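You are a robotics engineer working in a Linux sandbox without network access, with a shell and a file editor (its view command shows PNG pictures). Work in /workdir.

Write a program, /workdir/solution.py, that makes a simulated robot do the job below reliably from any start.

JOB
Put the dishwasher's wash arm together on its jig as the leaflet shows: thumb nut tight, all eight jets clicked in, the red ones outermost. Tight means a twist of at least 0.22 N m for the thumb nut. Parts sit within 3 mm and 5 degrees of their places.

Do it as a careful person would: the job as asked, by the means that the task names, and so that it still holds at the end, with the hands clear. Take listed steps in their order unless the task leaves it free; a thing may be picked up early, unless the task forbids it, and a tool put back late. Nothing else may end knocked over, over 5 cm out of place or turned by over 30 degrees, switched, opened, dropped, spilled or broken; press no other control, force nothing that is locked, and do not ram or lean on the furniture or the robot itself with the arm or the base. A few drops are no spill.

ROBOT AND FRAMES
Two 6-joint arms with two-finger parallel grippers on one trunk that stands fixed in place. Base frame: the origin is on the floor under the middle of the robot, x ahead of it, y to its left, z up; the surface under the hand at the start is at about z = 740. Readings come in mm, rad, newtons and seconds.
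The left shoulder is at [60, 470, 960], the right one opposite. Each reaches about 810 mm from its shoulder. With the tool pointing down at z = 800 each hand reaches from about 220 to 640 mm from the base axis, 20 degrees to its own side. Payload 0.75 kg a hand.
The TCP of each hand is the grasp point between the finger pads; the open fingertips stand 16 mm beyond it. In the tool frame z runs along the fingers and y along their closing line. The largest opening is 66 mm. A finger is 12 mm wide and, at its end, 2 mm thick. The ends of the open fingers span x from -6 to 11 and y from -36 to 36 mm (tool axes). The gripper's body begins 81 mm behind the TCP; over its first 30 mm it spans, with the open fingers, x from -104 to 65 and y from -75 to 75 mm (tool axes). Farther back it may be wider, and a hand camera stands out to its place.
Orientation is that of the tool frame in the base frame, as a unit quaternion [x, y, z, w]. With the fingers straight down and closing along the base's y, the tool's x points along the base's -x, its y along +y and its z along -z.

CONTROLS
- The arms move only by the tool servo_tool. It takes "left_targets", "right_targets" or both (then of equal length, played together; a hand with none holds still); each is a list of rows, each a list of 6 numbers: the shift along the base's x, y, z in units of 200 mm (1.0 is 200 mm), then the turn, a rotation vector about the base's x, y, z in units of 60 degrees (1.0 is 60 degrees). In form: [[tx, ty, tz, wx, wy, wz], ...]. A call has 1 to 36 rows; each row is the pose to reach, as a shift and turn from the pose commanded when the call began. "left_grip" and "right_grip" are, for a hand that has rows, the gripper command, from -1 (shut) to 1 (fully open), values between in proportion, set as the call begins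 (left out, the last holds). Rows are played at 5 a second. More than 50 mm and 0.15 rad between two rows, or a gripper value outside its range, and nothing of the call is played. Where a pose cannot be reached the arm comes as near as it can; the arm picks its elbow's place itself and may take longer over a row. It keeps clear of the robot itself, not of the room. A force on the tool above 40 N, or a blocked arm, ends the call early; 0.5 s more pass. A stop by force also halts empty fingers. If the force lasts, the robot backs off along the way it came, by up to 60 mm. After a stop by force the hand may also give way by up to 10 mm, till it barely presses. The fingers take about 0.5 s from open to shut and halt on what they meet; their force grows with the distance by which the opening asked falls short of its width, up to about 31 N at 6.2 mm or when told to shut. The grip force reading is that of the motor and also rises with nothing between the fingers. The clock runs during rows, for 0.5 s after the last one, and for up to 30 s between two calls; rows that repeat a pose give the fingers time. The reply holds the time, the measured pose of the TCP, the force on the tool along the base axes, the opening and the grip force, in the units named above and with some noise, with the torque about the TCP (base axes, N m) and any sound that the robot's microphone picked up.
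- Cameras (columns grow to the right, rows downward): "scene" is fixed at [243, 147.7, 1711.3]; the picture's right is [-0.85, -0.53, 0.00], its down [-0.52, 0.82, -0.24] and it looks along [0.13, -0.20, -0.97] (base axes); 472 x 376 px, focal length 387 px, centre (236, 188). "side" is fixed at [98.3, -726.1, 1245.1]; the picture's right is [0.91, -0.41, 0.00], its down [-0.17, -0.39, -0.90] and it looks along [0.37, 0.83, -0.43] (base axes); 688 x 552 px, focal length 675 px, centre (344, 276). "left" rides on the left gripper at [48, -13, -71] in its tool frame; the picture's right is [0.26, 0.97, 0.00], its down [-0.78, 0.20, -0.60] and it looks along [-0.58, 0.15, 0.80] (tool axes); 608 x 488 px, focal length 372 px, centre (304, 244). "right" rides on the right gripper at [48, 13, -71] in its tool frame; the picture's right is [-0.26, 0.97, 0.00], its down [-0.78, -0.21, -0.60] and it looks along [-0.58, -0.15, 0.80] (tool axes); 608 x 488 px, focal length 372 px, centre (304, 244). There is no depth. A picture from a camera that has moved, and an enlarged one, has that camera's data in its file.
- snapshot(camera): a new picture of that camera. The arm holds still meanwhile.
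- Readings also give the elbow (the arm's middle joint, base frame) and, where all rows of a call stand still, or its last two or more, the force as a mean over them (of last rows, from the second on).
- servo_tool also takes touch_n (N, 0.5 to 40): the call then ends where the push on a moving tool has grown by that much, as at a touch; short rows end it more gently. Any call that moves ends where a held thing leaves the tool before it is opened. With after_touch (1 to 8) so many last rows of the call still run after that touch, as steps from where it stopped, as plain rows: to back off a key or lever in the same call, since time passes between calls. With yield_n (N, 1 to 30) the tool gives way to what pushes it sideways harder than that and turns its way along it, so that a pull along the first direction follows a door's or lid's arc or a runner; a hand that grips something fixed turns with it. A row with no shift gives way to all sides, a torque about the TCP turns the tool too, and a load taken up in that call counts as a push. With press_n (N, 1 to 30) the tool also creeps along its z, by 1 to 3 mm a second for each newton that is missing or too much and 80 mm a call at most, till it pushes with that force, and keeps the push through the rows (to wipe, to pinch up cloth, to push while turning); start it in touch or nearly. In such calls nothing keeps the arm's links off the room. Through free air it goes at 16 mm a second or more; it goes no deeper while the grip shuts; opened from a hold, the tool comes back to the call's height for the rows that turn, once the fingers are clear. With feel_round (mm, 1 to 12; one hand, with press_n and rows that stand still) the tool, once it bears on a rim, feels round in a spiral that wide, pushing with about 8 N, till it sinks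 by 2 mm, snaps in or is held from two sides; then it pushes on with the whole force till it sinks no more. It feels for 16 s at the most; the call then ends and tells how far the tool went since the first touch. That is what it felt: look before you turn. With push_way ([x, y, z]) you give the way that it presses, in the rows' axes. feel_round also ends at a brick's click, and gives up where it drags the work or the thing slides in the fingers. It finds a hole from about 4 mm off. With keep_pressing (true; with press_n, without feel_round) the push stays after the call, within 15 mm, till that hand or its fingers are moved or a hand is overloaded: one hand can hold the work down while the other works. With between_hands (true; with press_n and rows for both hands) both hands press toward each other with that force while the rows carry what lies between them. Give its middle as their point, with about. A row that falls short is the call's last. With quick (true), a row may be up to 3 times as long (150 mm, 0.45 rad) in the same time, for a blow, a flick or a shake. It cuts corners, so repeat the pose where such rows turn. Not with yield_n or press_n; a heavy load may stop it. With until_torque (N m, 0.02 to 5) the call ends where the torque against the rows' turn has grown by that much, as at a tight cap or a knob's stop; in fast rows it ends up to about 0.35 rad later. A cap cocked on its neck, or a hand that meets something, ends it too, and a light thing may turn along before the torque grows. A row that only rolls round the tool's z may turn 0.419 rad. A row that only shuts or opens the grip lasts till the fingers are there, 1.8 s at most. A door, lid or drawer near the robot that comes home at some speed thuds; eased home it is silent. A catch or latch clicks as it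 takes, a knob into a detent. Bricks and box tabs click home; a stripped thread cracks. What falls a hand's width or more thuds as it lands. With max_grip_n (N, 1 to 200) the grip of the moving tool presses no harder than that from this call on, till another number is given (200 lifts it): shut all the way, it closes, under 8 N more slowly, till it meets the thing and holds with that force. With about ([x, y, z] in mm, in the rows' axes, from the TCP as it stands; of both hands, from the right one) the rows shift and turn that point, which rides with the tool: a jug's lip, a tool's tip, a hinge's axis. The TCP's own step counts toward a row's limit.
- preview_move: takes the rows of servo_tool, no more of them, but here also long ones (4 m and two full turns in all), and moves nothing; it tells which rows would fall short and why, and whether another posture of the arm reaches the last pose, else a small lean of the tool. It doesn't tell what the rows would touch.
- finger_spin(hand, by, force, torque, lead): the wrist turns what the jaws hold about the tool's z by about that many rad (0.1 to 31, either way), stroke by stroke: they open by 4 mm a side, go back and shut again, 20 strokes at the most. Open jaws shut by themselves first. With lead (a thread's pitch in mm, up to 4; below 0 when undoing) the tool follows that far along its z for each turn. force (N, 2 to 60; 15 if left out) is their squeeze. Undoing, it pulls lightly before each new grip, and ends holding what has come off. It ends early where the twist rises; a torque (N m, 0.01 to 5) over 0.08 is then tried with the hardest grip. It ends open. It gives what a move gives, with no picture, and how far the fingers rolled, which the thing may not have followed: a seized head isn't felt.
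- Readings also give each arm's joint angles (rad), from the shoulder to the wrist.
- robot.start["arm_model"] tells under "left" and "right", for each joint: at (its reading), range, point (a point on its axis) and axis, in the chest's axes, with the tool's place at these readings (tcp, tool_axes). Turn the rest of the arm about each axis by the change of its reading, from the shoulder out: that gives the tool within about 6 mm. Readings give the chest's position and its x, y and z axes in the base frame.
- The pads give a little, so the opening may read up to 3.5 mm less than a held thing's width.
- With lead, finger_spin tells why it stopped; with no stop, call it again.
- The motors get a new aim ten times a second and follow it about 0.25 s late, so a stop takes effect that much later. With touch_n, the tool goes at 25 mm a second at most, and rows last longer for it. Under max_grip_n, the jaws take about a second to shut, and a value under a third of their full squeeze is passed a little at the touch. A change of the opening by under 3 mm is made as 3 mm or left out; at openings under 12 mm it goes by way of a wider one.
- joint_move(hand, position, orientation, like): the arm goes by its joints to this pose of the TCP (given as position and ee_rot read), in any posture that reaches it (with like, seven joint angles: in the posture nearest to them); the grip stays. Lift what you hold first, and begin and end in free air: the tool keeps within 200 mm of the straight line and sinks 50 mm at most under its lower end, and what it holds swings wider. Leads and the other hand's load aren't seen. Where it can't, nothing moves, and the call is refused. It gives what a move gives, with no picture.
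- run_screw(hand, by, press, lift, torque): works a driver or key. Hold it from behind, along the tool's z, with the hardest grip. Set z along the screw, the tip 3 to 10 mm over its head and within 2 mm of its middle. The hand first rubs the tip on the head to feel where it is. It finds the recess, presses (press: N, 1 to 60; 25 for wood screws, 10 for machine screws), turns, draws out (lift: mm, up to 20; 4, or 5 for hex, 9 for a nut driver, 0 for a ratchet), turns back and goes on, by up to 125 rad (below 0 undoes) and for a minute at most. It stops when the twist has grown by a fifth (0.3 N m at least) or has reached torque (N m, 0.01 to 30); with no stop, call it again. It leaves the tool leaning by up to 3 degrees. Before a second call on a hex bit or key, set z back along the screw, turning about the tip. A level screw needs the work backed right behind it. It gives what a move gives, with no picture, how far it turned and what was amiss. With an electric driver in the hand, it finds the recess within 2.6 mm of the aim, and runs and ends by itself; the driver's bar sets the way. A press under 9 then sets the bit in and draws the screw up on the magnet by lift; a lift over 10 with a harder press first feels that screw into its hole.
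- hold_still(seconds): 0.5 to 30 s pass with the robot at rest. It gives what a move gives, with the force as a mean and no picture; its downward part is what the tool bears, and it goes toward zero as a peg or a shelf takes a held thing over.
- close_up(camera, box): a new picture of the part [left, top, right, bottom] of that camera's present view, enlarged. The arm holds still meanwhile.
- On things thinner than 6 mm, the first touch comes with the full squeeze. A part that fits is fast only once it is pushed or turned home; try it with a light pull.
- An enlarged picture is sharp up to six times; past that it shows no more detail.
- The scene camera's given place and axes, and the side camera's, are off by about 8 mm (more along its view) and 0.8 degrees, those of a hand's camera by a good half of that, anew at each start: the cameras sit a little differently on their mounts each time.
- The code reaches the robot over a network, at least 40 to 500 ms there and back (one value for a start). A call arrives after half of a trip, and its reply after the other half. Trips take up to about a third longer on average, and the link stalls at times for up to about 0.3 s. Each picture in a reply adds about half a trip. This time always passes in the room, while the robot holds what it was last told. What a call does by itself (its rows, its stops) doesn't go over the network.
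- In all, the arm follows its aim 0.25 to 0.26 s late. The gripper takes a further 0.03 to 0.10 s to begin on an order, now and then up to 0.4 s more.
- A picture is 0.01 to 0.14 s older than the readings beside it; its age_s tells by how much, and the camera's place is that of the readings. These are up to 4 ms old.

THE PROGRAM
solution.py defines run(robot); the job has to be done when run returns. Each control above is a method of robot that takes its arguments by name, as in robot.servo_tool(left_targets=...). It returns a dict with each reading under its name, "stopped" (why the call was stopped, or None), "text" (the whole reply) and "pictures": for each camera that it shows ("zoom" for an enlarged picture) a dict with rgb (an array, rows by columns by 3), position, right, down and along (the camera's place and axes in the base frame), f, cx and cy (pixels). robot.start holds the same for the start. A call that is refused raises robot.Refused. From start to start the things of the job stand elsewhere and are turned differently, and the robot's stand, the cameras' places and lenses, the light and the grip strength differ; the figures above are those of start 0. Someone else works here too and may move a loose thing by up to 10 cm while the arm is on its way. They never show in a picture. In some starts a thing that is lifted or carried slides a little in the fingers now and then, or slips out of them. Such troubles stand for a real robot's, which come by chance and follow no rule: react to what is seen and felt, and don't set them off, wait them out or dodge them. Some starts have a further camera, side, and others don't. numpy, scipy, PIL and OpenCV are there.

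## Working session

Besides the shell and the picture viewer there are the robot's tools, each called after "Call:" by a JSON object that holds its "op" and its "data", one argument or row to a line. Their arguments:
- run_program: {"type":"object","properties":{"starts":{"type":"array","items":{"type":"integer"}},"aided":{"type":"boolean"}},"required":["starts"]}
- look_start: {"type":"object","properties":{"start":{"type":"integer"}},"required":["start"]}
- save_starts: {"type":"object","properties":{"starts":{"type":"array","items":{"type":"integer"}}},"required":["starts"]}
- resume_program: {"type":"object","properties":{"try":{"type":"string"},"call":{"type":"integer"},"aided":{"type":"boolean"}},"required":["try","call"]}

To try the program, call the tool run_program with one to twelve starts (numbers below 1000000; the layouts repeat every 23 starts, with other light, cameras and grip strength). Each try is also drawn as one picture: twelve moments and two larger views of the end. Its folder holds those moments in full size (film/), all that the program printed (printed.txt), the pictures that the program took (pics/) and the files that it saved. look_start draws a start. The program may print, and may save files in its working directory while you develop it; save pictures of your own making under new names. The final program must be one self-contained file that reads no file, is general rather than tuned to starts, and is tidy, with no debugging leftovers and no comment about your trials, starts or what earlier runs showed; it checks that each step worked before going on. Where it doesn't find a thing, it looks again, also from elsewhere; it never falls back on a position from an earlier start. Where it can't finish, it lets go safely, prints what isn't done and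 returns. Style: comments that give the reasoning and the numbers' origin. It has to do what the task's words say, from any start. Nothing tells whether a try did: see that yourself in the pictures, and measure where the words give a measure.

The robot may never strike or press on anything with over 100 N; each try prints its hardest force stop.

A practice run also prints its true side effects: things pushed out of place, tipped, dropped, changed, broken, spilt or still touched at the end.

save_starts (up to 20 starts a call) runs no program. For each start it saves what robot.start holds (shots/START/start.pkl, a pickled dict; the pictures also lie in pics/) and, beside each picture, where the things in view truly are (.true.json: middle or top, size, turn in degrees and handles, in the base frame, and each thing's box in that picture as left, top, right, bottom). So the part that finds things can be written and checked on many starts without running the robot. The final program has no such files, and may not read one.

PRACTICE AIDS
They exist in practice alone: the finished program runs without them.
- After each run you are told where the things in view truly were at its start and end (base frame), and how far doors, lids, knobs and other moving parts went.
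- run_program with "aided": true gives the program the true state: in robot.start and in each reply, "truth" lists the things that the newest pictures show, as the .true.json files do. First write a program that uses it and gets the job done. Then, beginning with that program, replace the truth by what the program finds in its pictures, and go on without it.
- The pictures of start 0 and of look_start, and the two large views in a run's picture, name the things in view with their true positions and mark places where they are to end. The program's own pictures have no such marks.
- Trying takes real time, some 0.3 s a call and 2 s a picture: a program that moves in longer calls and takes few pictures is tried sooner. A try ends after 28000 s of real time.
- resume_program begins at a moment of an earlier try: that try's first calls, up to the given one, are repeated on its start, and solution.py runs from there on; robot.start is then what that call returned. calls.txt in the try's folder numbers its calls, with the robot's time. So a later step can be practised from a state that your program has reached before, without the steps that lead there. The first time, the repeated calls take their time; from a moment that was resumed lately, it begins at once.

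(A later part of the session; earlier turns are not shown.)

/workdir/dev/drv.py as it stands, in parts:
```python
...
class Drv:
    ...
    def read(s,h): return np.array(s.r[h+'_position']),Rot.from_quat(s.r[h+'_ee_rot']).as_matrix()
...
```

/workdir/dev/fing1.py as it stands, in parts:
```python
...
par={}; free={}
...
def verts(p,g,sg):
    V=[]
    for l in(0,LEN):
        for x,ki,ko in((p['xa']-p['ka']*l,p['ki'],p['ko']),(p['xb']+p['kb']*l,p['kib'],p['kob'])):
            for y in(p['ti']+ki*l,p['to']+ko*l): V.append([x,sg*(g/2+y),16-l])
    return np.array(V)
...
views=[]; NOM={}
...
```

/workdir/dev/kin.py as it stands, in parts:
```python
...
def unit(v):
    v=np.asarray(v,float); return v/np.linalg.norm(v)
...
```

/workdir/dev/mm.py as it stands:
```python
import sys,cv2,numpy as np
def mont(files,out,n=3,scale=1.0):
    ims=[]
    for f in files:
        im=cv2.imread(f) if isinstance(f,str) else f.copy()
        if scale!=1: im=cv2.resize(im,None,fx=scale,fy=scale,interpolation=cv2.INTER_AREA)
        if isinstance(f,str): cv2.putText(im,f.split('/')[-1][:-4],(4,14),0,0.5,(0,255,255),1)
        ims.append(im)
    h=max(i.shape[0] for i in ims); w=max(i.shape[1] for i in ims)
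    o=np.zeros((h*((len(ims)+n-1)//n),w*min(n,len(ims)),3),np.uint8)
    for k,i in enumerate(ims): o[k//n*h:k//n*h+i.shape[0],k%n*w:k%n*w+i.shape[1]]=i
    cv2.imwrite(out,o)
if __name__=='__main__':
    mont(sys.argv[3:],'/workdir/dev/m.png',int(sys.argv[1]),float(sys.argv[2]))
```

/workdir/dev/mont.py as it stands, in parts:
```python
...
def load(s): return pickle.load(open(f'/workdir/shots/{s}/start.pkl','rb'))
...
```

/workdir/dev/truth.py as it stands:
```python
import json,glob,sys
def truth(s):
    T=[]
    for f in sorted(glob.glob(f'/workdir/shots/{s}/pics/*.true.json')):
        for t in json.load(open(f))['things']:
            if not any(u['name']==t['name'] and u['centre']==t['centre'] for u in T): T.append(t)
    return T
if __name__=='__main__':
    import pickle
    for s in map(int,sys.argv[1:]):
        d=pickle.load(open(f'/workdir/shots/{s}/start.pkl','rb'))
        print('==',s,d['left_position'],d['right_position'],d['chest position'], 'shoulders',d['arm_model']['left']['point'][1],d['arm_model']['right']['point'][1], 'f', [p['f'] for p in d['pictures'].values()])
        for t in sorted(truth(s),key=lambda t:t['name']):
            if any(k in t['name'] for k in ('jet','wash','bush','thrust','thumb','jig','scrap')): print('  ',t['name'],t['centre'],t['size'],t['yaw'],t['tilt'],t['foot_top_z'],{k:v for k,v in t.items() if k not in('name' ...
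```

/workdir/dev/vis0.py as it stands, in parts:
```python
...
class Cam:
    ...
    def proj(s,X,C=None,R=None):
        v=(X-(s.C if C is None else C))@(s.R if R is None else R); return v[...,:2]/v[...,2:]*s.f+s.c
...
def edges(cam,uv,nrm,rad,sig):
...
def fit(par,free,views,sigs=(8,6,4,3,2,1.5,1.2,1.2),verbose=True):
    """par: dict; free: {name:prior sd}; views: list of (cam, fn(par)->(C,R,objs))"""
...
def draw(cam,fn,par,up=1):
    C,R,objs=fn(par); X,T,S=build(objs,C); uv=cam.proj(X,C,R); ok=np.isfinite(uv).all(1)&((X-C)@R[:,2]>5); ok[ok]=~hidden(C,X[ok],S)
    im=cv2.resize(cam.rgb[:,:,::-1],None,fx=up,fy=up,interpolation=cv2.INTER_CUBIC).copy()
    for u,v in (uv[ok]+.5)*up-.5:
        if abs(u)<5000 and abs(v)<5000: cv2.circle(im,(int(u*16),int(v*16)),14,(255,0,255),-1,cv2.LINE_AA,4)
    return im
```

View /workdir/dev/m.png

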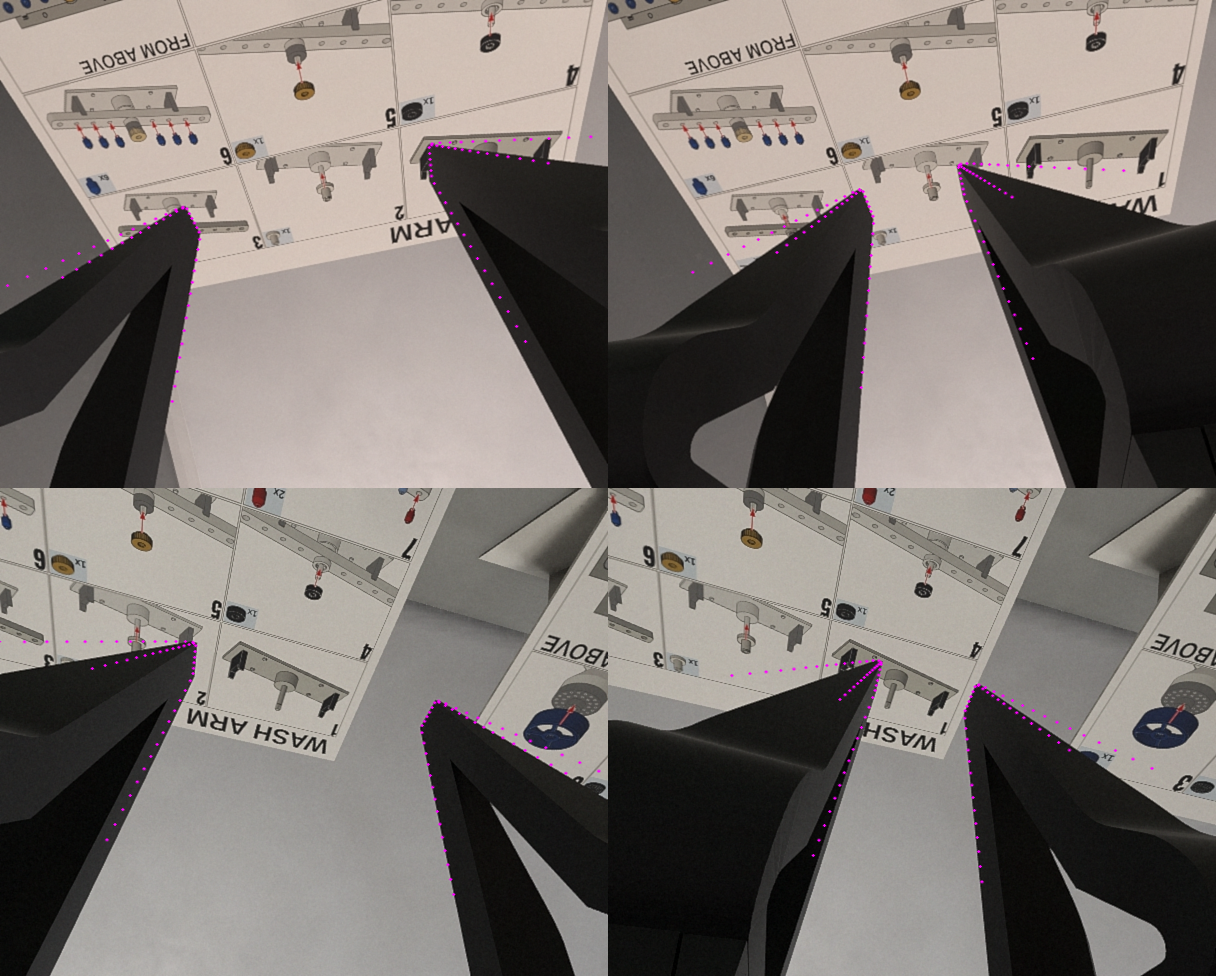

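```bash
cd /workdir/dev; cat > fing2.py <<'E'
from fing1 import *
lp=[(0,-1,3,0,316),(0,-1,0,154,487),(0,1,3,607,166),(0,1,0,588,487),(3,-1,3,40,335),(3,-1,0,248,487),(3,1,3,560,224),(3,1,0,464,487),(0,-1,2,0,350),(0,1,2,607,232),(3,1,2,424,266),
 (6,-1,3,0,187),(6,-1,0,25,487),(6,1,0,470,487),(6,1,3,607,310),(9,-1,3,82,242),(9,-1,2,220,281),(9,1,0,372,487),(9,1,3,580,340)]
nm2=nm+['ka','kb','ki','kib','kob']
def f2(x):
    q=dict(par); q.update(zip(nm2,x)); r=[]
    for v,sg,k,u,w in pts:
        cam,fn=views[v]; C,R,_=fn(q); r+=list(cam.proj(verts(q,cam.g,sg)[k],C,R)-[u,w])
    for v,sg,k,u,w in lp:
        cam,fn=views[v]; C,R,_=fn(q); a,b=cam.proj(verts(q,cam.g,sg)[[k,k+4]],C,R); t=unit(b-a); d=[u,w]-a; r.append((t[0]*d[1]-t[1]*d[0])/2)
    return np.r_[r,[(a-par[k])/free[k] for a,k in zip(x,nm2)]]
s=least_squares(f2,[par[k] for k in nm2]); print(dict(zip(nm2,np.round(s.x,3).tolist())),np.round(s.fun,1)); par.update(zip(nm2,s.x)); par['ko']=par['kob']
for h in('left','right'):
    for i in range(3,6): par[f'{h}{i}']*=.5
fr=dict(free); 
sd=fit(par,fr,views,sigs=(5,4,3,2,1.5,1.2))
print({k:(round(float(par[k]),3),round(float(sd[k]),3)) for k in fr})
pickle.dump(par,open('fing.pkl','wb'))
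mont([draw(*views[i],par) for i in(0,3,6,9)],'/workdir/dev/m.png',2)
E
python3 fing2.py | tail -n 12
```

```text
[ 1.246e+00 -3.134e+00 -1.179e+00  6.000e-03  1.000e-03  0.000e+00
 -9.480e-01 -1.126e+00 -1.446e+00 -9.000e-03 -2.000e-03  6.000e-03
 -3.673e+00] [-1.  -0.   1.  -0.3 -2.4  0.2  3.1  1.2 -0.3 -0.4  0.4 -1.  -0.6  0.3
  0.5  0.4 -1.6 -0.3  0.6 -0.  -0.5  0.3  1.4  1.1 -0.2 -0.3 -0.2 -1.4
  0.3 -0.8 -0.3  0.7  0.2  0.  -0.2 -0.3 -0.4 -1.1 -0.2  0.7  1.2]
{'left0': 1.156, 'left1': -2.015, 'left2': -1.015, 'left3': 0.017, 'left4': 0.001, 'left5': -0.0, 'right0': -0.675, 'right1': -0.986, 'right2': -1.806, 'right3': -0.005, 'right4': -0.002, 'right5': -0.001, 'xa': -3.657, 'ka': 0.392, 'kb': 0.224, 'ki': 0.114, 'kib': 0.08, 'kob': 0.36} [-0.8 -1.1  0.8 -1.4 -2.9  1.4  2.4  2.3 -0.3 -0.8  0.1 -1.5 -0.8  0.8
 -0.1 -0.3 -2.2 -1.1  0.9  0.8 -0.3  1.2  0.8  0.8 -0.4  0.  -0.5 -1.
 -1.4  0.5 -0.1  3.9 -0.1 -0.8 -1.5  0.1  2.1  2.1 -2.2 -2.   5.2 -1.4
 -1.1 -0.8 -1.5  2.5 -0.5 -0.   0.3  0.   1.4 -0.1 -0.   0.1  0.  -0.1
  0.5  0.  -0.9  0.  -0.6 -0.8 -0.4 -0.7 -1.4]
rms [0.25 0.25 0.22 0.23 0.26 0.25 0.23 0.23 0.19 0.22 0.27 0.24]
{'xa': (-3.992, 0.3), 'xb': (6.006, 0.295), 'ti': (-0.072, 0.022), 'to': (1.4, 0.065), 'ka': (0.384, 0.007), 'kb': (0.192, 0.005), 'ki': (0.114, 0.002), 'ko': (0.36, 0.1), 'kib': (0.102, 0.002), 'kob': (0.445, 0.004), 'right0': (-0.727, 0.536), 'right1': (-1.112, 0.099), 'right2': (-1.983, 0.262), 'right3': (-0.009, 0.001), 'right4': (-0.0, 0.005), 'right5': (-0.003, 0.001), 'left0': (1.473, 0.536), 'left1': (-3.017, 0.101), 'left2': (-1.666, 0.267), 'left3': (0.008, 0.001), 'left4': (0.001, 0.005), 'left5': (0.002, 0.001)}
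```

View /workdir/dev/m.png

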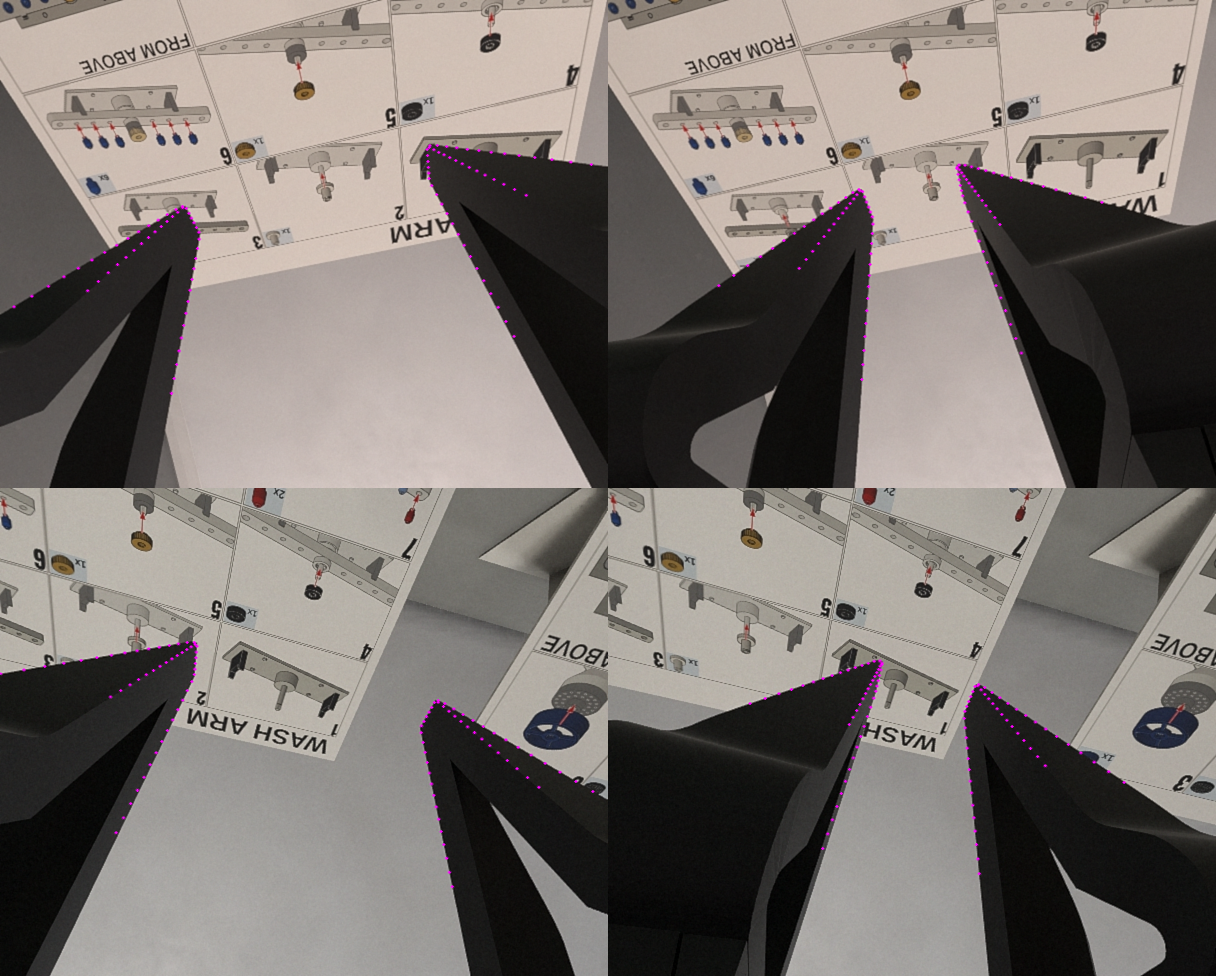

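```bash
mkdir -p /workdir/src; cd /workdir/src; cat > p1_base.py <<'E'
import cv2
import numpy as np
from scipy.spatial import ConvexHull
from scipy.spatial.transform import Rotation

X_AXIS, Y_AXIS, UP = np.eye(3)
DEG = np.pi / 180


# ---------------------------------------------------------------- poses (4 x 4 matrices, mm)

def unit(v):
    return np.asarray(v, float) / (np.linalg.norm(v) + 1e-12)


def turn(vector):
    """Rotation matrix of a rotation vector."""
    return cv2.Rodrigues(np.array(vector, float).reshape(3))[0]


def turn_of(R):
    """Rotation vector of a rotation matrix."""
    return Rotation.from_matrix(R).as_rotvec()


def angle_between(a, b):
    return float(np.arccos(np.clip(unit(a) @ unit(b), -1, 1)))


def heading(angle):
    return np.array([np.cos(angle), np.sin(angle), 0.0])


def pose(p=(0, 0, 0), R=None):
    T = np.eye(4)
    T[:3, 3] = p
    if R is not None:
        T[:3, :3] = R
    return T


def inverse(T):
    return pose(-T[:3, :3].T @ T[:3, 3], T[:3, :3].T)


def apply(T, points):
    return np.asarray(points, float) @ T[:3, :3].T + T[:3, 3]


def nudged(T, step):
    """T shifted by step[:3] and turned about its own origin by step[3:] (outer axes)."""
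    return pose(T[:3, 3] + step[:3], turn(step[3:]) @ T[:3, :3])


def shifted(T, shift):
    return pose(T[:3, 3] + shift, T[:3, :3])


def step_between(A, B):
    """The step for which nudged(A, step) is B."""
    return np.r_[B[:3, 3] - A[:3, 3], turn_of(B[:3, :3] @ A[:3, :3].T)]


def turned_about(T, point, vector):
    R = turn(vector)
    return pose(point + R @ (T[:3, 3] - point), R @ T[:3, :3])


def axes_along(z, y=None):
    """Right-handed axes with this z, and a y as near to the given one as can be."""
    z = unit(z)
    if y is None:
        y = np.cross(UP, z) if abs(z[2]) < 0.9 else Y_AXIS
    x = unit(np.cross(y, z))
    return np.column_stack([x, np.cross(z, x), z])


E
cat > p2_shapes.py <<'E'
# ---------------------------------------------------------------- shapes of the things

class Shape:
    """What a thing shows (edges, sampled each mm) and what it fills (convex solids)."""

    def __init__(self):
        self.edges = np.zeros((0, 7))      # point, tangent, count along the edge
        self.cones = []                    # (z0, r0, z1, r1): their outline depends on the eye
        self.solids = []                   # planes (n, d), inside where n.x + d < 0
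        self.corners = np.zeros((0, 3))

    def line(self, a, b):
        self.edges = np.vstack([self.edges, line_samples(a, b)])
        return self

    def circle(self, z, r, x=0.0, y=0.0):
        n = max(12, int(2 * np.pi * r))
        a = np.arange(n) * 2 * np.pi / n
        self.edges = np.vstack([self.edges, np.column_stack(
            [x + r * np.cos(a), y + r * np.sin(a), np.full(n, z), -np.sin(a), np.cos(a), 0 * a, np.arange(n)])])
        return self

    def rectangle(self, z, hx, hy, x=0.0, rounding=0.0):
        for s in (-1, 1):
            self.line([x - hx + rounding, s * hy, z], [x + hx - rounding, s * hy, z])
            self.line([x + s * hx, rounding - hy, z], [x + s * hx, hy - rounding, z])
        return self

    def hull(self, points):
        planes = ConvexHull(points).equations
        self.solids.append(planes[np.unique(np.round(planes, 4), axis=0, return_index=True)[1]])
        self.corners = np.vstack([self.corners, points])
        return self

    def box(self, xs, ys, zs):
        return self.hull(np.array([[x, y, z] for x in xs for y in ys for z in zs], float))

    def lathe(self, profile, rims):
        """A round, convex piece about z from (z, radius) pairs; rims lists those that show as a circle."""
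        a = np.arange(16) * np.pi / 8
        self.hull(np.array([[r * np.cos(t), r * np.sin(t), z] for z, r in profile for t in a]))
        self.cones += [(*low, *high) for low, high in zip(profile, profile[1:])]
        for i in rims:
            self.circle(*profile[i])
        return self

    def samples(self, eye):
        """All edge samples as seen from eye (own frame): the fixed ones and the round outlines."""
        out = [self.edges]
        for z0, r0, z1, r1 in self.cones:
            cosine = (r0 + (r1 - r0) / (z1 - z0) * (eye[2] - z0)) / (np.hypot(*eye[:2]) + 1e-9)
            if abs(cosine) < 1:
                for s in (-1, 1):
                    u = heading(np.arctan2(eye[1], eye[0]) + s * np.arccos(cosine))
                    out.append(line_samples(r0 * u + z0 * UP, r1 * u + z1 * UP))
        return np.vstack(out)


def line_samples(a, b):
    a, b = np.array(a, float), np.array(b, float)
    n = max(1, int(np.linalg.norm(b - a)))
    k = np.arange(n)
    return np.column_stack([a + np.outer((k + 0.5) / n, b - a), np.tile(unit(b - a), (n, 1)), k])


# The dimensions (mm) were measured on enlarged pictures of the parts. Each thing has its origin
# in the middle of its underside, a jet in the middle of its head's cylinder, z from stem to tip.
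HUB_TOP, FLANGE, BAR, ARM_HEIGHT, RING_HEIGHT, SPINDLE_TOP = 30.0, 8.0, 18.0, 28.0, 12.0, 91.3
BLUE_HOLES, RED_HOLES = (-118, -82, -46, 46, 82, 118), (-154, 154)
JET_RADIUS, JET_END, JET_SHOULDER, JET_TIP = 8.5, -16.5, -6.5, 11.5


def jig_shape():
    s = Shape().box((-114.2, 114.2), (-34.4, 34.4), (0, 6)).rectangle(6, 114.2, 34.4)
    s.lathe([(6, 20), (HUB_TOP, 20)], [1]).lathe([(HUB_TOP, 4.9), (90, 4.9), (SPINDLE_TOP, 4)], [0, 2])
    for x in (-98, 98):
        s.box((x - 4.3, x + 4.3), (-23, 23), (6, 37.5)).rectangle(6, 4.3, 23, x)
        for side in (-1, 1):
            s.circle(8, 3.9, np.sign(x) * 60, side * 25)
            s.hull(np.array([[x + dx, side * y, z] for dx in (-4.3, 4.3) for y in (16.6, 23) for z in (37.5, 45)]
                            + [[x + dx, side * y, 51.4] for dx in (-2.5, 2.5) for y in (20.5, 23)]))
            for dx in (-4.3, 4.3):
                s.line([x + dx, side * 23, 6], [x + dx, side * 23, 45])
                s.line([x + dx, side * 16.6, 37.5], [x + dx, side * 16.6, 45])
            s.line([x + side * 4.3, -16.6, 37.5], [x + side * 4.3, 16.6, 37.5])
    return s


def arm_shape():
    s = Shape().box((-172, 172), (-16, 16), (0, BAR)).rectangle(BAR, 172, 15.8, rounding=8)
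    s.lathe([(BAR, 15.8), (ARM_HEIGHT, 15.8)], [1]).circle(ARM_HEIGHT - 1, 9.5)
    for x in BLUE_HOLES + RED_HOLES:
        s.circle(BAR, 6.05 if x in RED_HOLES else 4.63, x)
    return s


def drainer_shape():
    s = Shape().box((-90, 90), (-42, 42), (0, 16)).rectangle(16, 90, 42).rectangle(0, 90, 42)
    for x in (-70.5, -23.5, 23.5, 70.5):
        for y in (-23.5, 23.5):
            s.circle(16, 6.6 if x < 0 < y else 5.03, x, y)
    return s


def jet_shape(stem):
    return (Shape().lathe([(JET_END, stem - 1.38), (JET_END + 2.5, stem), (JET_SHOULDER, stem)], [0])
            .lathe([(JET_SHOULDER, JET_RADIUS), (6.5, JET_RADIUS), (JET_TIP, 5.0)], [0, 1, 2]))


SHAPES = {
    "jig": jig_shape(),
    "wash arm": arm_shape(),
    "drainer": drainer_shape(),
    "bush": Shape().lathe([(0, 17), (FLANGE, 17)], [0, 1]).lathe([(FLANGE, 9), (32.6, 9), (34, 7.8)], [1])
    .circle(34, 5.3),
    "thrust ring": Shape().lathe([(0, 16), (RING_HEIGHT, 16)], [0, 1]).circle(RING_HEIGHT, 6.1),
    "thumb nut": Shape().lathe([(0, 11), (6, 11)], [0]).lathe([(6, 17), (18, 16.8)], [0, 1]).circle(17.3, 5.6),
    "blue jet": jet_shape(4.5),
    "red jet": jet_shape(6.05),
}


def finger_corners(gap, side, back):
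    """Corners of a finger's section, back mm behind its end, in the tool frame.

    The finger is a wedge; the slopes were fitted to its outline in the hand camera."""
    return np.array([[x, side * (gap / 2 + y), 16 - back]
                     for x in (FINGER_X - 5 - 0.384 * back, FINGER_X + 5 + 0.192 * back)
                     for y in (0.108 * back - 0.07, 1.4 + 0.445 * back)])


FINGER_X = 1.0


def finger_shape(gap):
    s = Shape()
    for side in (-1, 1):
        end, middle, root = (finger_corners(gap, side, back) for back in (0, 42, 58))
        s.hull(np.vstack([end, middle]))
        # The rounded root bulges toward the camera; it only hides, its outline isn't used.
        s.hull(np.vstack([middle] + [root + [dx, 0, dz] for dx in (0, 9) for dz in (4, -14)]))
        s.line(end[0], middle[0]).line(end[3], middle[3]).line(end[0], end[2]).line(end[1], end[3])
    return s


class Thing:
    def __init__(self, kind, T, shape=None):
        self.kind, self.T, self.shape = kind, T, shape or SHAPES[kind]
        self.fitted = False                # sits in its place of the assembly

    @property
    def p(self):
        return self.T[:3, 3]

    @property
    def axis(self):
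        return self.T[:3, 2]

    def moved(self, T):
        """A stand-in of this thing at another pose."""
        return Thing(self.kind, T, self.shape)

    def ball(self):
        low, high = self.shape.corners.min(0), self.shape.corners.max(0)
        return apply(self.T, (low + high) / 2), np.linalg.norm(high - low) / 2

    def distance(self, points):
        """About how far the points are outside it (below 0: inside)."""
        local = apply(inverse(self.T), points)
        return np.min([(local @ P[:, :3].T + P[:, 3]).max(-1) for P in self.shape.solids], axis=0)


E
cat > p3_vision.py <<'E'
# ---------------------------------------------------------------- seeing: fitting shapes to edges

class View:
    """A picture with its camera, whose pose T has the columns right, down, along."""

    def __init__(self, picture, T=None):
        self.rgb, self.f = picture["rgb"], picture["f"]
        self.centre = np.array([picture["cx"], picture["cy"]]) - 0.5
        self.size = np.array(self.rgb.shape[1::-1])
        axes = np.column_stack([picture[k] for k in ("right", "down", "along")])
        self.given = pose(picture["position"], Rotation.from_matrix(axes).as_matrix())
        self.T = self.given if T is None else T
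        # The root of the brightness makes edges in shade count about as much as those in glare.
        self.image = cv2.GaussianBlur(16 * np.sqrt(self.rgb.astype(np.float32) + 8), (0, 0), 0.8)

    def project(self, points):
        v = apply(inverse(self.T), points)
        return v[..., :2] / np.maximum(v[..., 2:], 1.0) * self.f + self.centre

    def shows(self, points, border=4):
        uv = self.project(points)
        return ((uv > border) & (uv < self.size - 1 - border)).all(-1)

    def ray(self, uv):
        return unit(self.T[:3, :3] @ np.r_[(np.asarray(uv) - self.centre) / self.f, 1])

    def on_level(self, uv, z):
        ray = self.ray(uv)
        return self.T[:3, 3] + ray * (z - self.T[2, 3]) / ray[2]

    def pixels(self, image, uv):
        uv = uv.astype(np.float32)
        return cv2.remap(image, uv[..., 0], uv[..., 1], cv2.INTER_LINEAR, borderMode=cv2.BORDER_REPLICATE)


def hidden(eye, points, things, grow=-0.3):
    """Which points lie behind one of the things, these taken as grow mm larger."""
    out = np.zeros(len(points), bool)
    rays = points - eye
    for thing in things:
        centre, radius = thing.ball()
        along = np.clip(rays @ (centre - eye) / (rays * rays).sum(1), 0, 1)
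        near = np.flatnonzero(~out & (np.linalg.norm(eye + along[:, None] * rays - centre, axis=1) < radius + 2))
        if not len(near):
            continue
        start, way = apply(inverse(thing.T), eye), rays[near] @ thing.T[:3, :3]
        for P in thing.shape.solids:
            rate = way @ P[:, :3].T + 1e-12
            t = -(P[:, :3] @ start + P[:, 3] - grow) / rate
            out[near] |= np.where(rate < 0, t, 0).max(1).clip(0) < np.where(rate > 0, t, 1).min(1).clip(None, 1)
    return out


def visible_edges(view, thing, others, masks=(), spacing=4.0):
    """The thing's edge samples (own frame) that the view shows, about spacing px apart.

    masks are things of less sure outline (the own hand); they hide a little more."""
    eye = view.T[:3, 3]
    E = thing.shape.samples(apply(inverse(thing.T), eye))
    E = E[view.shows(apply(thing.T, E[:, :3]))]
    points = apply(thing.T, E[:, :3])
    per_mm = np.linalg.norm(view.project(points + E[:, 3:6] @ thing.T[:3, :3].T) - view.project(points), axis=1)
    keep = E[:, 6] % np.maximum(1, np.round(spacing / (per_mm + 1e-6))) == 0
    E, points = E[keep], points[keep]
    return E[~(hidden(eye, points, [thing] + [t for t in others if t is not thing]) | hidden(eye, points, masks, 0.8))]


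def edge_geometry(view, thing, E):
    """Pixels and picture normals of edge samples, their points, and px along the normal per mm."""
    points = apply(thing.T, E[:, :3])
    uv = view.project(points)
    tangent = view.project(points + 0.05 * E[:, 3:6] @ thing.T[:3, :3].T) - uv
    normal = tangent[:, ::-1] * [-1, 1] / (np.linalg.norm(tangent, axis=1)[:, None] + 1e-12)
    depth = (points - view.T[:3, 3]) @ view.T[:3, 2]
    slope = np.column_stack([normal * view.f, -((uv - view.centre) * normal).sum(1)]) / depth[:, None]
    return uv, normal, points, slope @ view.T[:3, :3].T


def nearest_edge(view, uv, normal, spread):
    """Offset (px) along each normal to the likeliest edge of the picture, and trust in it (0 to 1)."""
    d = np.arange(-2.5 * spread - 1.5, 2.5 * spread + 1.6, 0.5)
    line = uv[:, None] + d[:, None] * normal[:, None]
    sideways = 1.5 * normal[:, None, ::-1] * [-1, 1]
    left, middle, right = (view.pixels(view.image, line + k * sideways) for k in (-1, 0, 1))
    profile = (left + middle + right) / 3
    across = np.linalg.norm(profile[:, 2:] - profile[:, :-2], axis=2)
    # An edge that runs another way than the model's changes sideways, too, and counts less.
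    strength = (across - 0.5 * np.linalg.norm(right - left, axis=2)[:, 1:-1] / 3)[:, 1:-1]
    d = d[2:-2]
    peak = (across[:, 1:-1] >= across[:, 2:]) & (across[:, 1:-1] > across[:, :-2])
    score = peak * np.clip(strength - 2, 0, 30) * np.exp(-0.5 * (d / spread) ** 2)
    row, best = np.arange(len(uv)), score.argmax(1)
    a, b, c = (across[row, best + k] for k in range(3))
    offset = d[best] + np.clip(0.25 * (a - c) / np.minimum(a - 2 * b + c, -1e-6), -0.5, 0.5)
    return offset, np.clip((strength[row, best] - 2.5) / 8, 0, 1) * (score.max(1) > 0)


EDGE_NOISE = 0.8       # px; twice the scatter, since neighbouring samples share their errors
FINE = (3, 2, 1.4, 1.2)
WIDE = (8, 7, 6, 5, 4) + FINE


def fit(views, things, free, spreads=FINE, others=(), masks=()):
    """Moves cameras and things till the things' edges lie on the pictures' edges.

    free maps a thing, or a tuple of views from one camera, to its 6 x k matrix of likely errors:
    the columns are steps (see nudged) of one standard deviation. Returns each thing's support,
    the share of its visible samples that lie on an edge, with their number, and the covariances."""
    slots, size = {}, 0
    for key, basis in free.items():
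        slots[key], size = slice(size, size + basis.shape[1]), size + basis.shape[1]
    movers = {key: key if isinstance(key, tuple) else (key,) for key in free}
    first = {key: movers[key][0].T for key in free}
    x, scene, H = np.zeros(size), list(things) + list(others), np.eye(size)
    for count, spread in enumerate(spreads):
        if count == 0 or spread == FINE[1]:
            pairs = [(v, t, visible_edges(v, t, scene, masks)) for v in views for t in things]
            pairs = [pair for pair in pairs if len(pair[2])]
        H, g, tally = np.eye(size), -x, {t: np.zeros(2) for t in things}
        for view, thing, E in pairs:
            uv, normal, points, slope = edge_geometry(view, thing, E)
            offset, trust = nearest_edge(view, uv, normal, spread)
            tally[thing] += [((np.abs(offset) < 1.3) * np.minimum(1, 3 * trust)).sum(), len(E)]
            weight = trust / (1 + (offset / (0.8 * spread)) ** 2) ** 2 / max(EDGE_NOISE, 0.5 * spread) ** 2
            J = np.zeros((len(E), size))
            for key, basis in free.items():
                sign = 1 if key is thing else -1 if view in movers[key] else 0
                if sign:
                    lever = points - movers[key][0].T[:3, 3]
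                    J[:, slots[key]] = sign * np.hstack([slope, np.cross(lever, slope)]) @ basis
            H += J.T @ (J * weight[:, None])
            g = g + J.T @ (weight * offset)
        if size:
            x = x + np.linalg.solve(H, g)
        for key, basis in free.items():
            for mover in movers[key]:
                mover.T = nudged(first[key], basis @ x[slots[key]])
    covariance = np.linalg.inv(H)
    return ({t: (n[0] / max(n[1], 1), int(n[1])) for t, n in tally.items()},
            {key: basis @ covariance[slots[key], slots[key]] @ basis.T for key, basis in free.items()})


def loose(shift, spin=0.0, tilt=0.0, rise=0.0):
    """Likely errors of a thing on a level surface (mm and rad), for fit."""
    return np.diag([shift, shift, rise, tilt, tilt, spin])


def direction_field(image, shrink, blur):
    """Edge directions as (cos 2a, sin 2a), near 1 long on any clear edge, shrunk and blurred."""
    gx, gy = (cv2.Sobel(image, cv2.CV_32F, *k, scale=0.125) for k in ((1, 0), (0, 1)))
    xx, yy, xy = (gx * gx).sum(2), (gy * gy).sum(2), (gx * gy).sum(2)
    field = np.dstack([xx - yy, 2 * xy]) / (xx + yy + 40)[..., None]
    return cv2.GaussianBlur(cv2.resize(field, None, fx=1 / shrink, fy=1 / shrink, interpolation=cv2.INTER_AREA),
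                            (0, 0), blur)


def direction_template(uv, normal, shape, weight=1.0):
    template = np.zeros((*shape, 2), np.float32)
    at = np.round(uv).astype(int)
    ok = ((at >= 0) & (at < shape[::-1])).all(1)
    value = np.column_stack([normal[:, 0] ** 2 - normal[:, 1] ** 2, 2 * normal[:, 0] * normal[:, 1]]) * weight
    np.add.at(template, (at[ok, 1], at[ok, 0]), value[ok])
    return template


def rough_camera_poses(view, things, masks, reach, count=3):
    """Camera poses, turned by up to reach (rad) and moved along the view, under which the edges agree best."""
    parts = [edge_geometry(view, t, E) for t in things for E in [visible_edges(view, t, things, masks)] if len(E)]
    if not parts:
        return []
    uv, normal, points = (np.vstack([part[k] for part in parts]) for k in range(3))
    depth = np.median((points - view.T[:3, 3]) @ view.T[:3, 2])
    field, pad = direction_field(view.image, 4, 0.8), int(reach * view.f / 4) + 2
    padded = cv2.copyMakeBorder(field, pad, pad, pad, pad, cv2.BORDER_CONSTANT)
    found = []
    for spin in np.arange(-int(reach / 0.025), int(reach / 0.025) + 1) * 0.025:
        Q = turn(spin * UP)[:2, :2]
        for scale in (0.94, 0.97, 1, 1.03, 1.06):
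            at = (scale * (uv - view.centre) @ Q.T + view.centre + 0.5) / 4 - 0.5
            score = cv2.matchTemplate(padded, direction_template(at, normal @ Q.T, field.shape[:2]), cv2.TM_CCORR)
            _, best, _, place = cv2.minMaxLoc(score)
            found.append((best, spin, scale, (np.array(place) - pad) * 4 / view.f))
    return [view.T @ pose([0, 0, depth * (1 - 1 / scale)], turn([0, 0, -spin]) @ turn([dv, -du, 0]))
            for _, spin, scale, (du, dv) in sorted(found, key=lambda f: -f[0])[:count]]


E
cat > ../dev/lib.py <<'E'
import glob, sys, pickle, json, time
sys.path.insert(0,'/workdir/dev')
for _f in sorted(glob.glob('/workdir/src/p[1-9]*.py')): exec(compile(open(_f).read(),_f,'exec'))
from mm import mont
np.set_printoptions(precision=2,suppress=True,linewidth=200)
def overlay(view,things,masks=(),up=1,gamma=.75,col=(255,0,255),im=None):
    if im is None: im=cv2.resize((255*(view.rgb[:,:,::-1]/255.)**gamma).astype(np.uint8),None,fx=up,fy=up,interpolation=cv2.INTER_CUBIC).copy()
    for t in things:
        E=visible_edges(view,t,things,masks,spacing=5/up)
        for u,v in (view.project(apply(t.T,E[:,:3]))+.5)*up-.5: cv2.circle(im,(int(u*16),int(v*16)),12,col,-1,cv2.LINE_AA,4)
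    return im
def readpose(r,h): return pose(r[h+'_position'],Rotation.from_quat(r[h+'_ee_rot']).as_matrix())
E
cd ../dev; cat > cal1.py <<'E'
from lib import *
from truth import truth
par=pickle.load(open('geo.pkl','rb')); T=truth(4); fp=pickle.load(open('fing.pkl','rb'))
things=[Thing('jig',pose([par['jx'],par['jy'],741],turn(UP*par['jyaw'])))]
for i,t in enumerate(T):
    k={'bearing bush':'bush','jet drainer':'drainer'}.get(t['name'],t['name'])
    if k not in SHAPES: continue
    p=np.array([par[f'x{i}'],par[f'y{i}'],741]); a=par[f'a{i}']
    if 'jet' in k: p[2]=par[f'z{i}']; things.append(Thing(k,pose(p+2.5*heading(a),axes_along(heading(a)))))
    else: things.append(Thing(k,pose(p,turn(UP*a))))
LL=pickle.load(open('/workdir/runs/004_start4/log.pkl','rb')); L=LL['log']
out=[]; ims=[]
for e in L:
    if e['tag']!='pose': continue
    h=e['k']['camera']; v=View(e['r']['pictures'][h]); rd=readpose(e['last'],h)
    s=1 if h=='right' else -1
    Mn=pose([48,12.65*s,-71.1],Rotation.from_matrix(np.array([[-.2588*s,.9659,0],[-.7765,-.208*s,-.5955],[-.575,-.154*s,.8035]]).T).as_matrix())
    M=nudged(Mn,np.array([fp[f'{h}{i}'] for i in range(6)]))
    rd2=v.given@inverse(Mn)
    t0=time.time(); v.T=rd2@M
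    fing=lambda:[Thing('f',v.T@inverse(M),finger_shape(66))]
    best=None
    for C in rough_camera_poses(v,things,fing(),8*DEG):
        v.T=C; sup,cov=fit([v],things,{(v,):np.diag([8,8,8,.05,.05,.05])},WIDE,masks=fing())
        sc=sum(a*b for a,b in sup.values()); n=sum(b for a,b in sup.values())
        if best is None or sc>best[0]: best=(sc,n,v.T,cov[(v,)])
    v.T=best[2]; tool=v.T@inverse(M); err=inverse(rd2)@tool
    print(h,'%.2f %d'%(best[0]/best[1],best[1]),'world',step_between(rd2,tool)*[1,1,1,57.3,57.3,57.3],'tool',step_between(np.eye(4),err)*[1,1,1,57.3,57.3,57.3],'q',np.array(e['last'][h+'_joint angles'])[[0,1,3,4,5,6]],'%.1fs'%(time.time()-t0))
    out.append(dict(h=h,rd=rd2,rd0=rd,tool=tool,q=np.array(e['last'][h+'_joint angles'])[[0,1,3,4,5,6]],sup=best[0]/best[1],cov=best[3],cam=v.T,cmd=e['cmd'][h]))
    ims.append(overlay(v,things,fing()))
pickle.dump((out,LL['start']),open('cal1.pkl','wb'))
mont(ims[::10],'m.png',3)
E
python3 cal1.py | awk 'NR%2==0'
```

```text
right 0.85 1087 world [-0.12 -6.42 -1.96 -3.03 -0.17 -1.26] tool [ 0.81 -6.54  1.28  3.04  0.03  1.26] q [1.07 0.43 1.7  0.07 0.92 0.92] 0.5s
right 0.85 1314 world [ 4.87 -1.77 -2.14 -1.97 -0.83 -2.33] tool [-4.1   1.33  3.57  0.58 -2.98  0.9 ] q [ 1.27  0.54  1.49 -0.54  0.77  2.55] 0.5s
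right 0.85 1119 world [ 1.8  -9.27 -1.84 -2.89 -0.6  -1.5 ] tool [ 5.08 -8.07  1.27  2.58  1.47  1.44] q [1.11 0.58 1.38 0.03 1.13 0.36] 0.4s
right 0.88 1151 world [ 3.79 -2.5  -2.57 -2.53 -1.15 -2.49] tool [-3.64  1.17  3.55  0.51 -3.36  1.53] q [ 1.26  0.69  1.08 -0.31  1.26  2.4 ] 0.5s
right 0.87 1134 world [-2.54  0.02 -3.57 -2.84  1.92  0.16] tool [-1.59 -2.88  2.9   2.26 -2.19  1.37] q [0.78 0.79 0.96 0.67 1.   1.78] 0.4s
right 0.86 1117 world [-4.65  0.09 -2.11 -2.26  2.    0.24] tool [ 3.08 -3.59  1.91  2.85  0.16  1.02] q [0.84 0.2  1.94 0.72 0.67 0.95] 0.5s
right 0.84 1042 world [ 3.92 -2.81 -2.09 -2.16 -1.18 -2.27] tool [-4.07 -0.69  3.26  1.44 -2.83  1.07] q [ 1.22  0.52  1.58 -0.48  0.86  2.17] 0.4s
right 0.88 1074 world [-2.65 -5.06 -3.01 -2.5   1.22 -0.83] tool [ 4.43 -4.52  1.25  2.1   1.7   1.05] q [0.78 0.22 1.91 0.26 0.79 0.29] 0.5s
right 0.87 1081 world [ 2.15 -8.33 -1.83 -2.3  -0.23 -1.6 ] tool [ 5.79 -6.36  1.81  1.75  1.92  1.09] q [ 0.93  0.35  1.75 -0.17  0.89  0.08] 0.5s
right 0.86 1007 world [ 5.95 -9.11  1.05 -1.8  -1.02 -1.81] tool [ 6.8  -8.38  1.69  1.65  1.95  1.02] q [ 1.01 -0.12  2.29 -0.48  0.86  0.05] 0.5s
right 0.82 653 world [-4.71  2.49 -1.47 -2.72  1.72  0.19] tool [ 3.66 -3.17  2.67  2.79 -1.38  0.83] q [0.89 0.02 2.18 0.71 0.59 1.33] 0.4s
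right 0.88 1288 world [ 0.89 -8.54 -2.25 -2.89  0.   -1.37] tool [ 5.55 -6.86  0.97  2.16  1.87  1.43] q [0.99 0.39 1.57 0.12 1.08 0.16] 0.5s
right 0.86 1012 world [ 0.95 -3.12 -3.16 -3.28  0.1  -1.42] tool [-3.05 -2.28  2.47  2.41 -2.33  1.27] q [1.1  0.48 1.5  0.07 0.95 1.78] 0.5s
right 0.88 1331 world [ 3.82 -0.56 -3.72 -2.29  0.26 -1.74] tool [-3.27  0.97  4.13  0.68 -2.74  0.59] q [ 1.15  0.35  1.78 -0.45  0.38  2.72] 0.5s
right 0.86 1240 world [ 1.76 -4.6  -3.28 -3.22 -0.94 -2.12] tool [-3.98 -3.22  2.97  2.2  -2.7   1.91] q [ 1.27  0.9   0.67 -0.01  1.48  1.83] 0.5s
left 0.86 1223 world [-4.33 -5.59  1.18 -0.54 -1.98  1.1 ] tool [ 6.57 -2.46  1.43  1.68 -1.6  -0.2 ] q [0.88 0.53 1.44 0.4  0.95 1.23] 0.5s
left 0.89 1050 world [-2.98 -3.02 -0.05 -1.25 -2.35  0.82] tool [-1.89 -3.73  0.72 -1.96 -1.96 -0.31] q [ 0.82  0.34  1.56  0.17  1.12 -0.5 ] 0.5s
left 0.85 891 world [-4.37 -5.05  1.01 -1.57 -2.22  0.05] tool [-1.18 -6.42 -1.71 -0.71 -2.61 -0.31] q [ 0.9   0.38  1.62 -0.14  1.07  0.09] 0.4s
left 0.85 1109 world [-5.58 -5.68 -0.04 -1.31 -2.32  0.84] tool [ 2.45 -7.56  0.51  0.12 -2.71 -0.66] q [0.97 0.76 0.87 0.05 1.46 0.51] 0.5s
left 0.88 1148 world [-7.51 -8.41  2.95 -1.66 -1.3   0.29] tool [11.47 -1.93 -0.65  2.13  0.08 -0.01] q [1.21 0.4  1.67 0.03 0.69 1.92] 0.5s
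left 0.85 860 world [-2.16  3.64 -0.54  0.17 -2.01  1.15] tool [ 4.05  0.08 -1.33 -2.05 -1.07 -0.1 ] q [ 0.5  -0.11  2.45  0.69  0.6  -1.03] 0.4s
left 0.86 1155 world [-8.81 -9.75  1.41 -1.92 -1.37  0.15] tool [11.83 -5.35 -2.46  2.27 -0.46 -0.47] q [ 1.33  0.71  1.02 -0.23  1.23  1.84] 0.5s
left 0.85 792 world [-3.25 -3.67  0.48 -0.96 -2.57  0.47] tool [-0.5  -4.88 -0.44 -1.23 -2.44 -0.48] q [ 0.77  0.4   1.5   0.01  1.27 -0.07] 0.4s
left 0.86 1136 world [-5.16 -6.28  0.4  -1.29 -2.27  0.66] tool [ 3.99 -7.09  0.32  0.88 -2.51 -0.42] q [0.96 0.61 1.3  0.08 1.17 0.76] 0.4s
left 0.88 1172 world [-7.2  -6.97  0.6  -1.65 -1.87  0.67] tool [ 5.88 -8.13  0.    1.28 -2.19 -0.49] q [1.18 0.64 1.1  0.02 1.29 1.  ] 0.5s
left 0.85 1104 world [-6.86 -8.06  1.76 -1.57 -1.69  0.39] tool [ 9.39 -5.17 -0.62  2.09 -1.04 -0.16] q [1.14 0.36 1.75 0.03 0.83 1.51] 0.4s
left 0.90 984 world [-6.62 -7.52  0.55 -1.44 -1.9   0.44] tool [ 7.21 -6.98  0.03  1.6  -1.8  -0.3 ] q [1.14 0.47 1.62 0.05 0.99 1.2 ] 0.4s
left 0.89 1096 world [-4.92 -9.36  0.4  -1.19 -1.86  0.6 ] tool [10.58  0.15 -0.22  2.21  0.19 -0.57] q [ 1.07  0.79  0.9  -0.01  1.4   2.17] 0.4s
left 0.87 1168 world [-4.6  -4.75  0.3  -1.95 -2.12  0.21] tool [-3.27 -5.73 -0.54 -1.49 -2.46 -0.31] q [ 1.07  0.44  1.58 -0.05  1.09 -0.19] 0.5s
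left 0.84 1183 world [-4.19 -4.73  2.68 -0.75 -1.85  1.  ] tool [ 6.2  -2.95 -0.05  1.62 -1.52  0.09] q [1.   0.02 2.21 0.55 0.45 1.05] 0.5s
```

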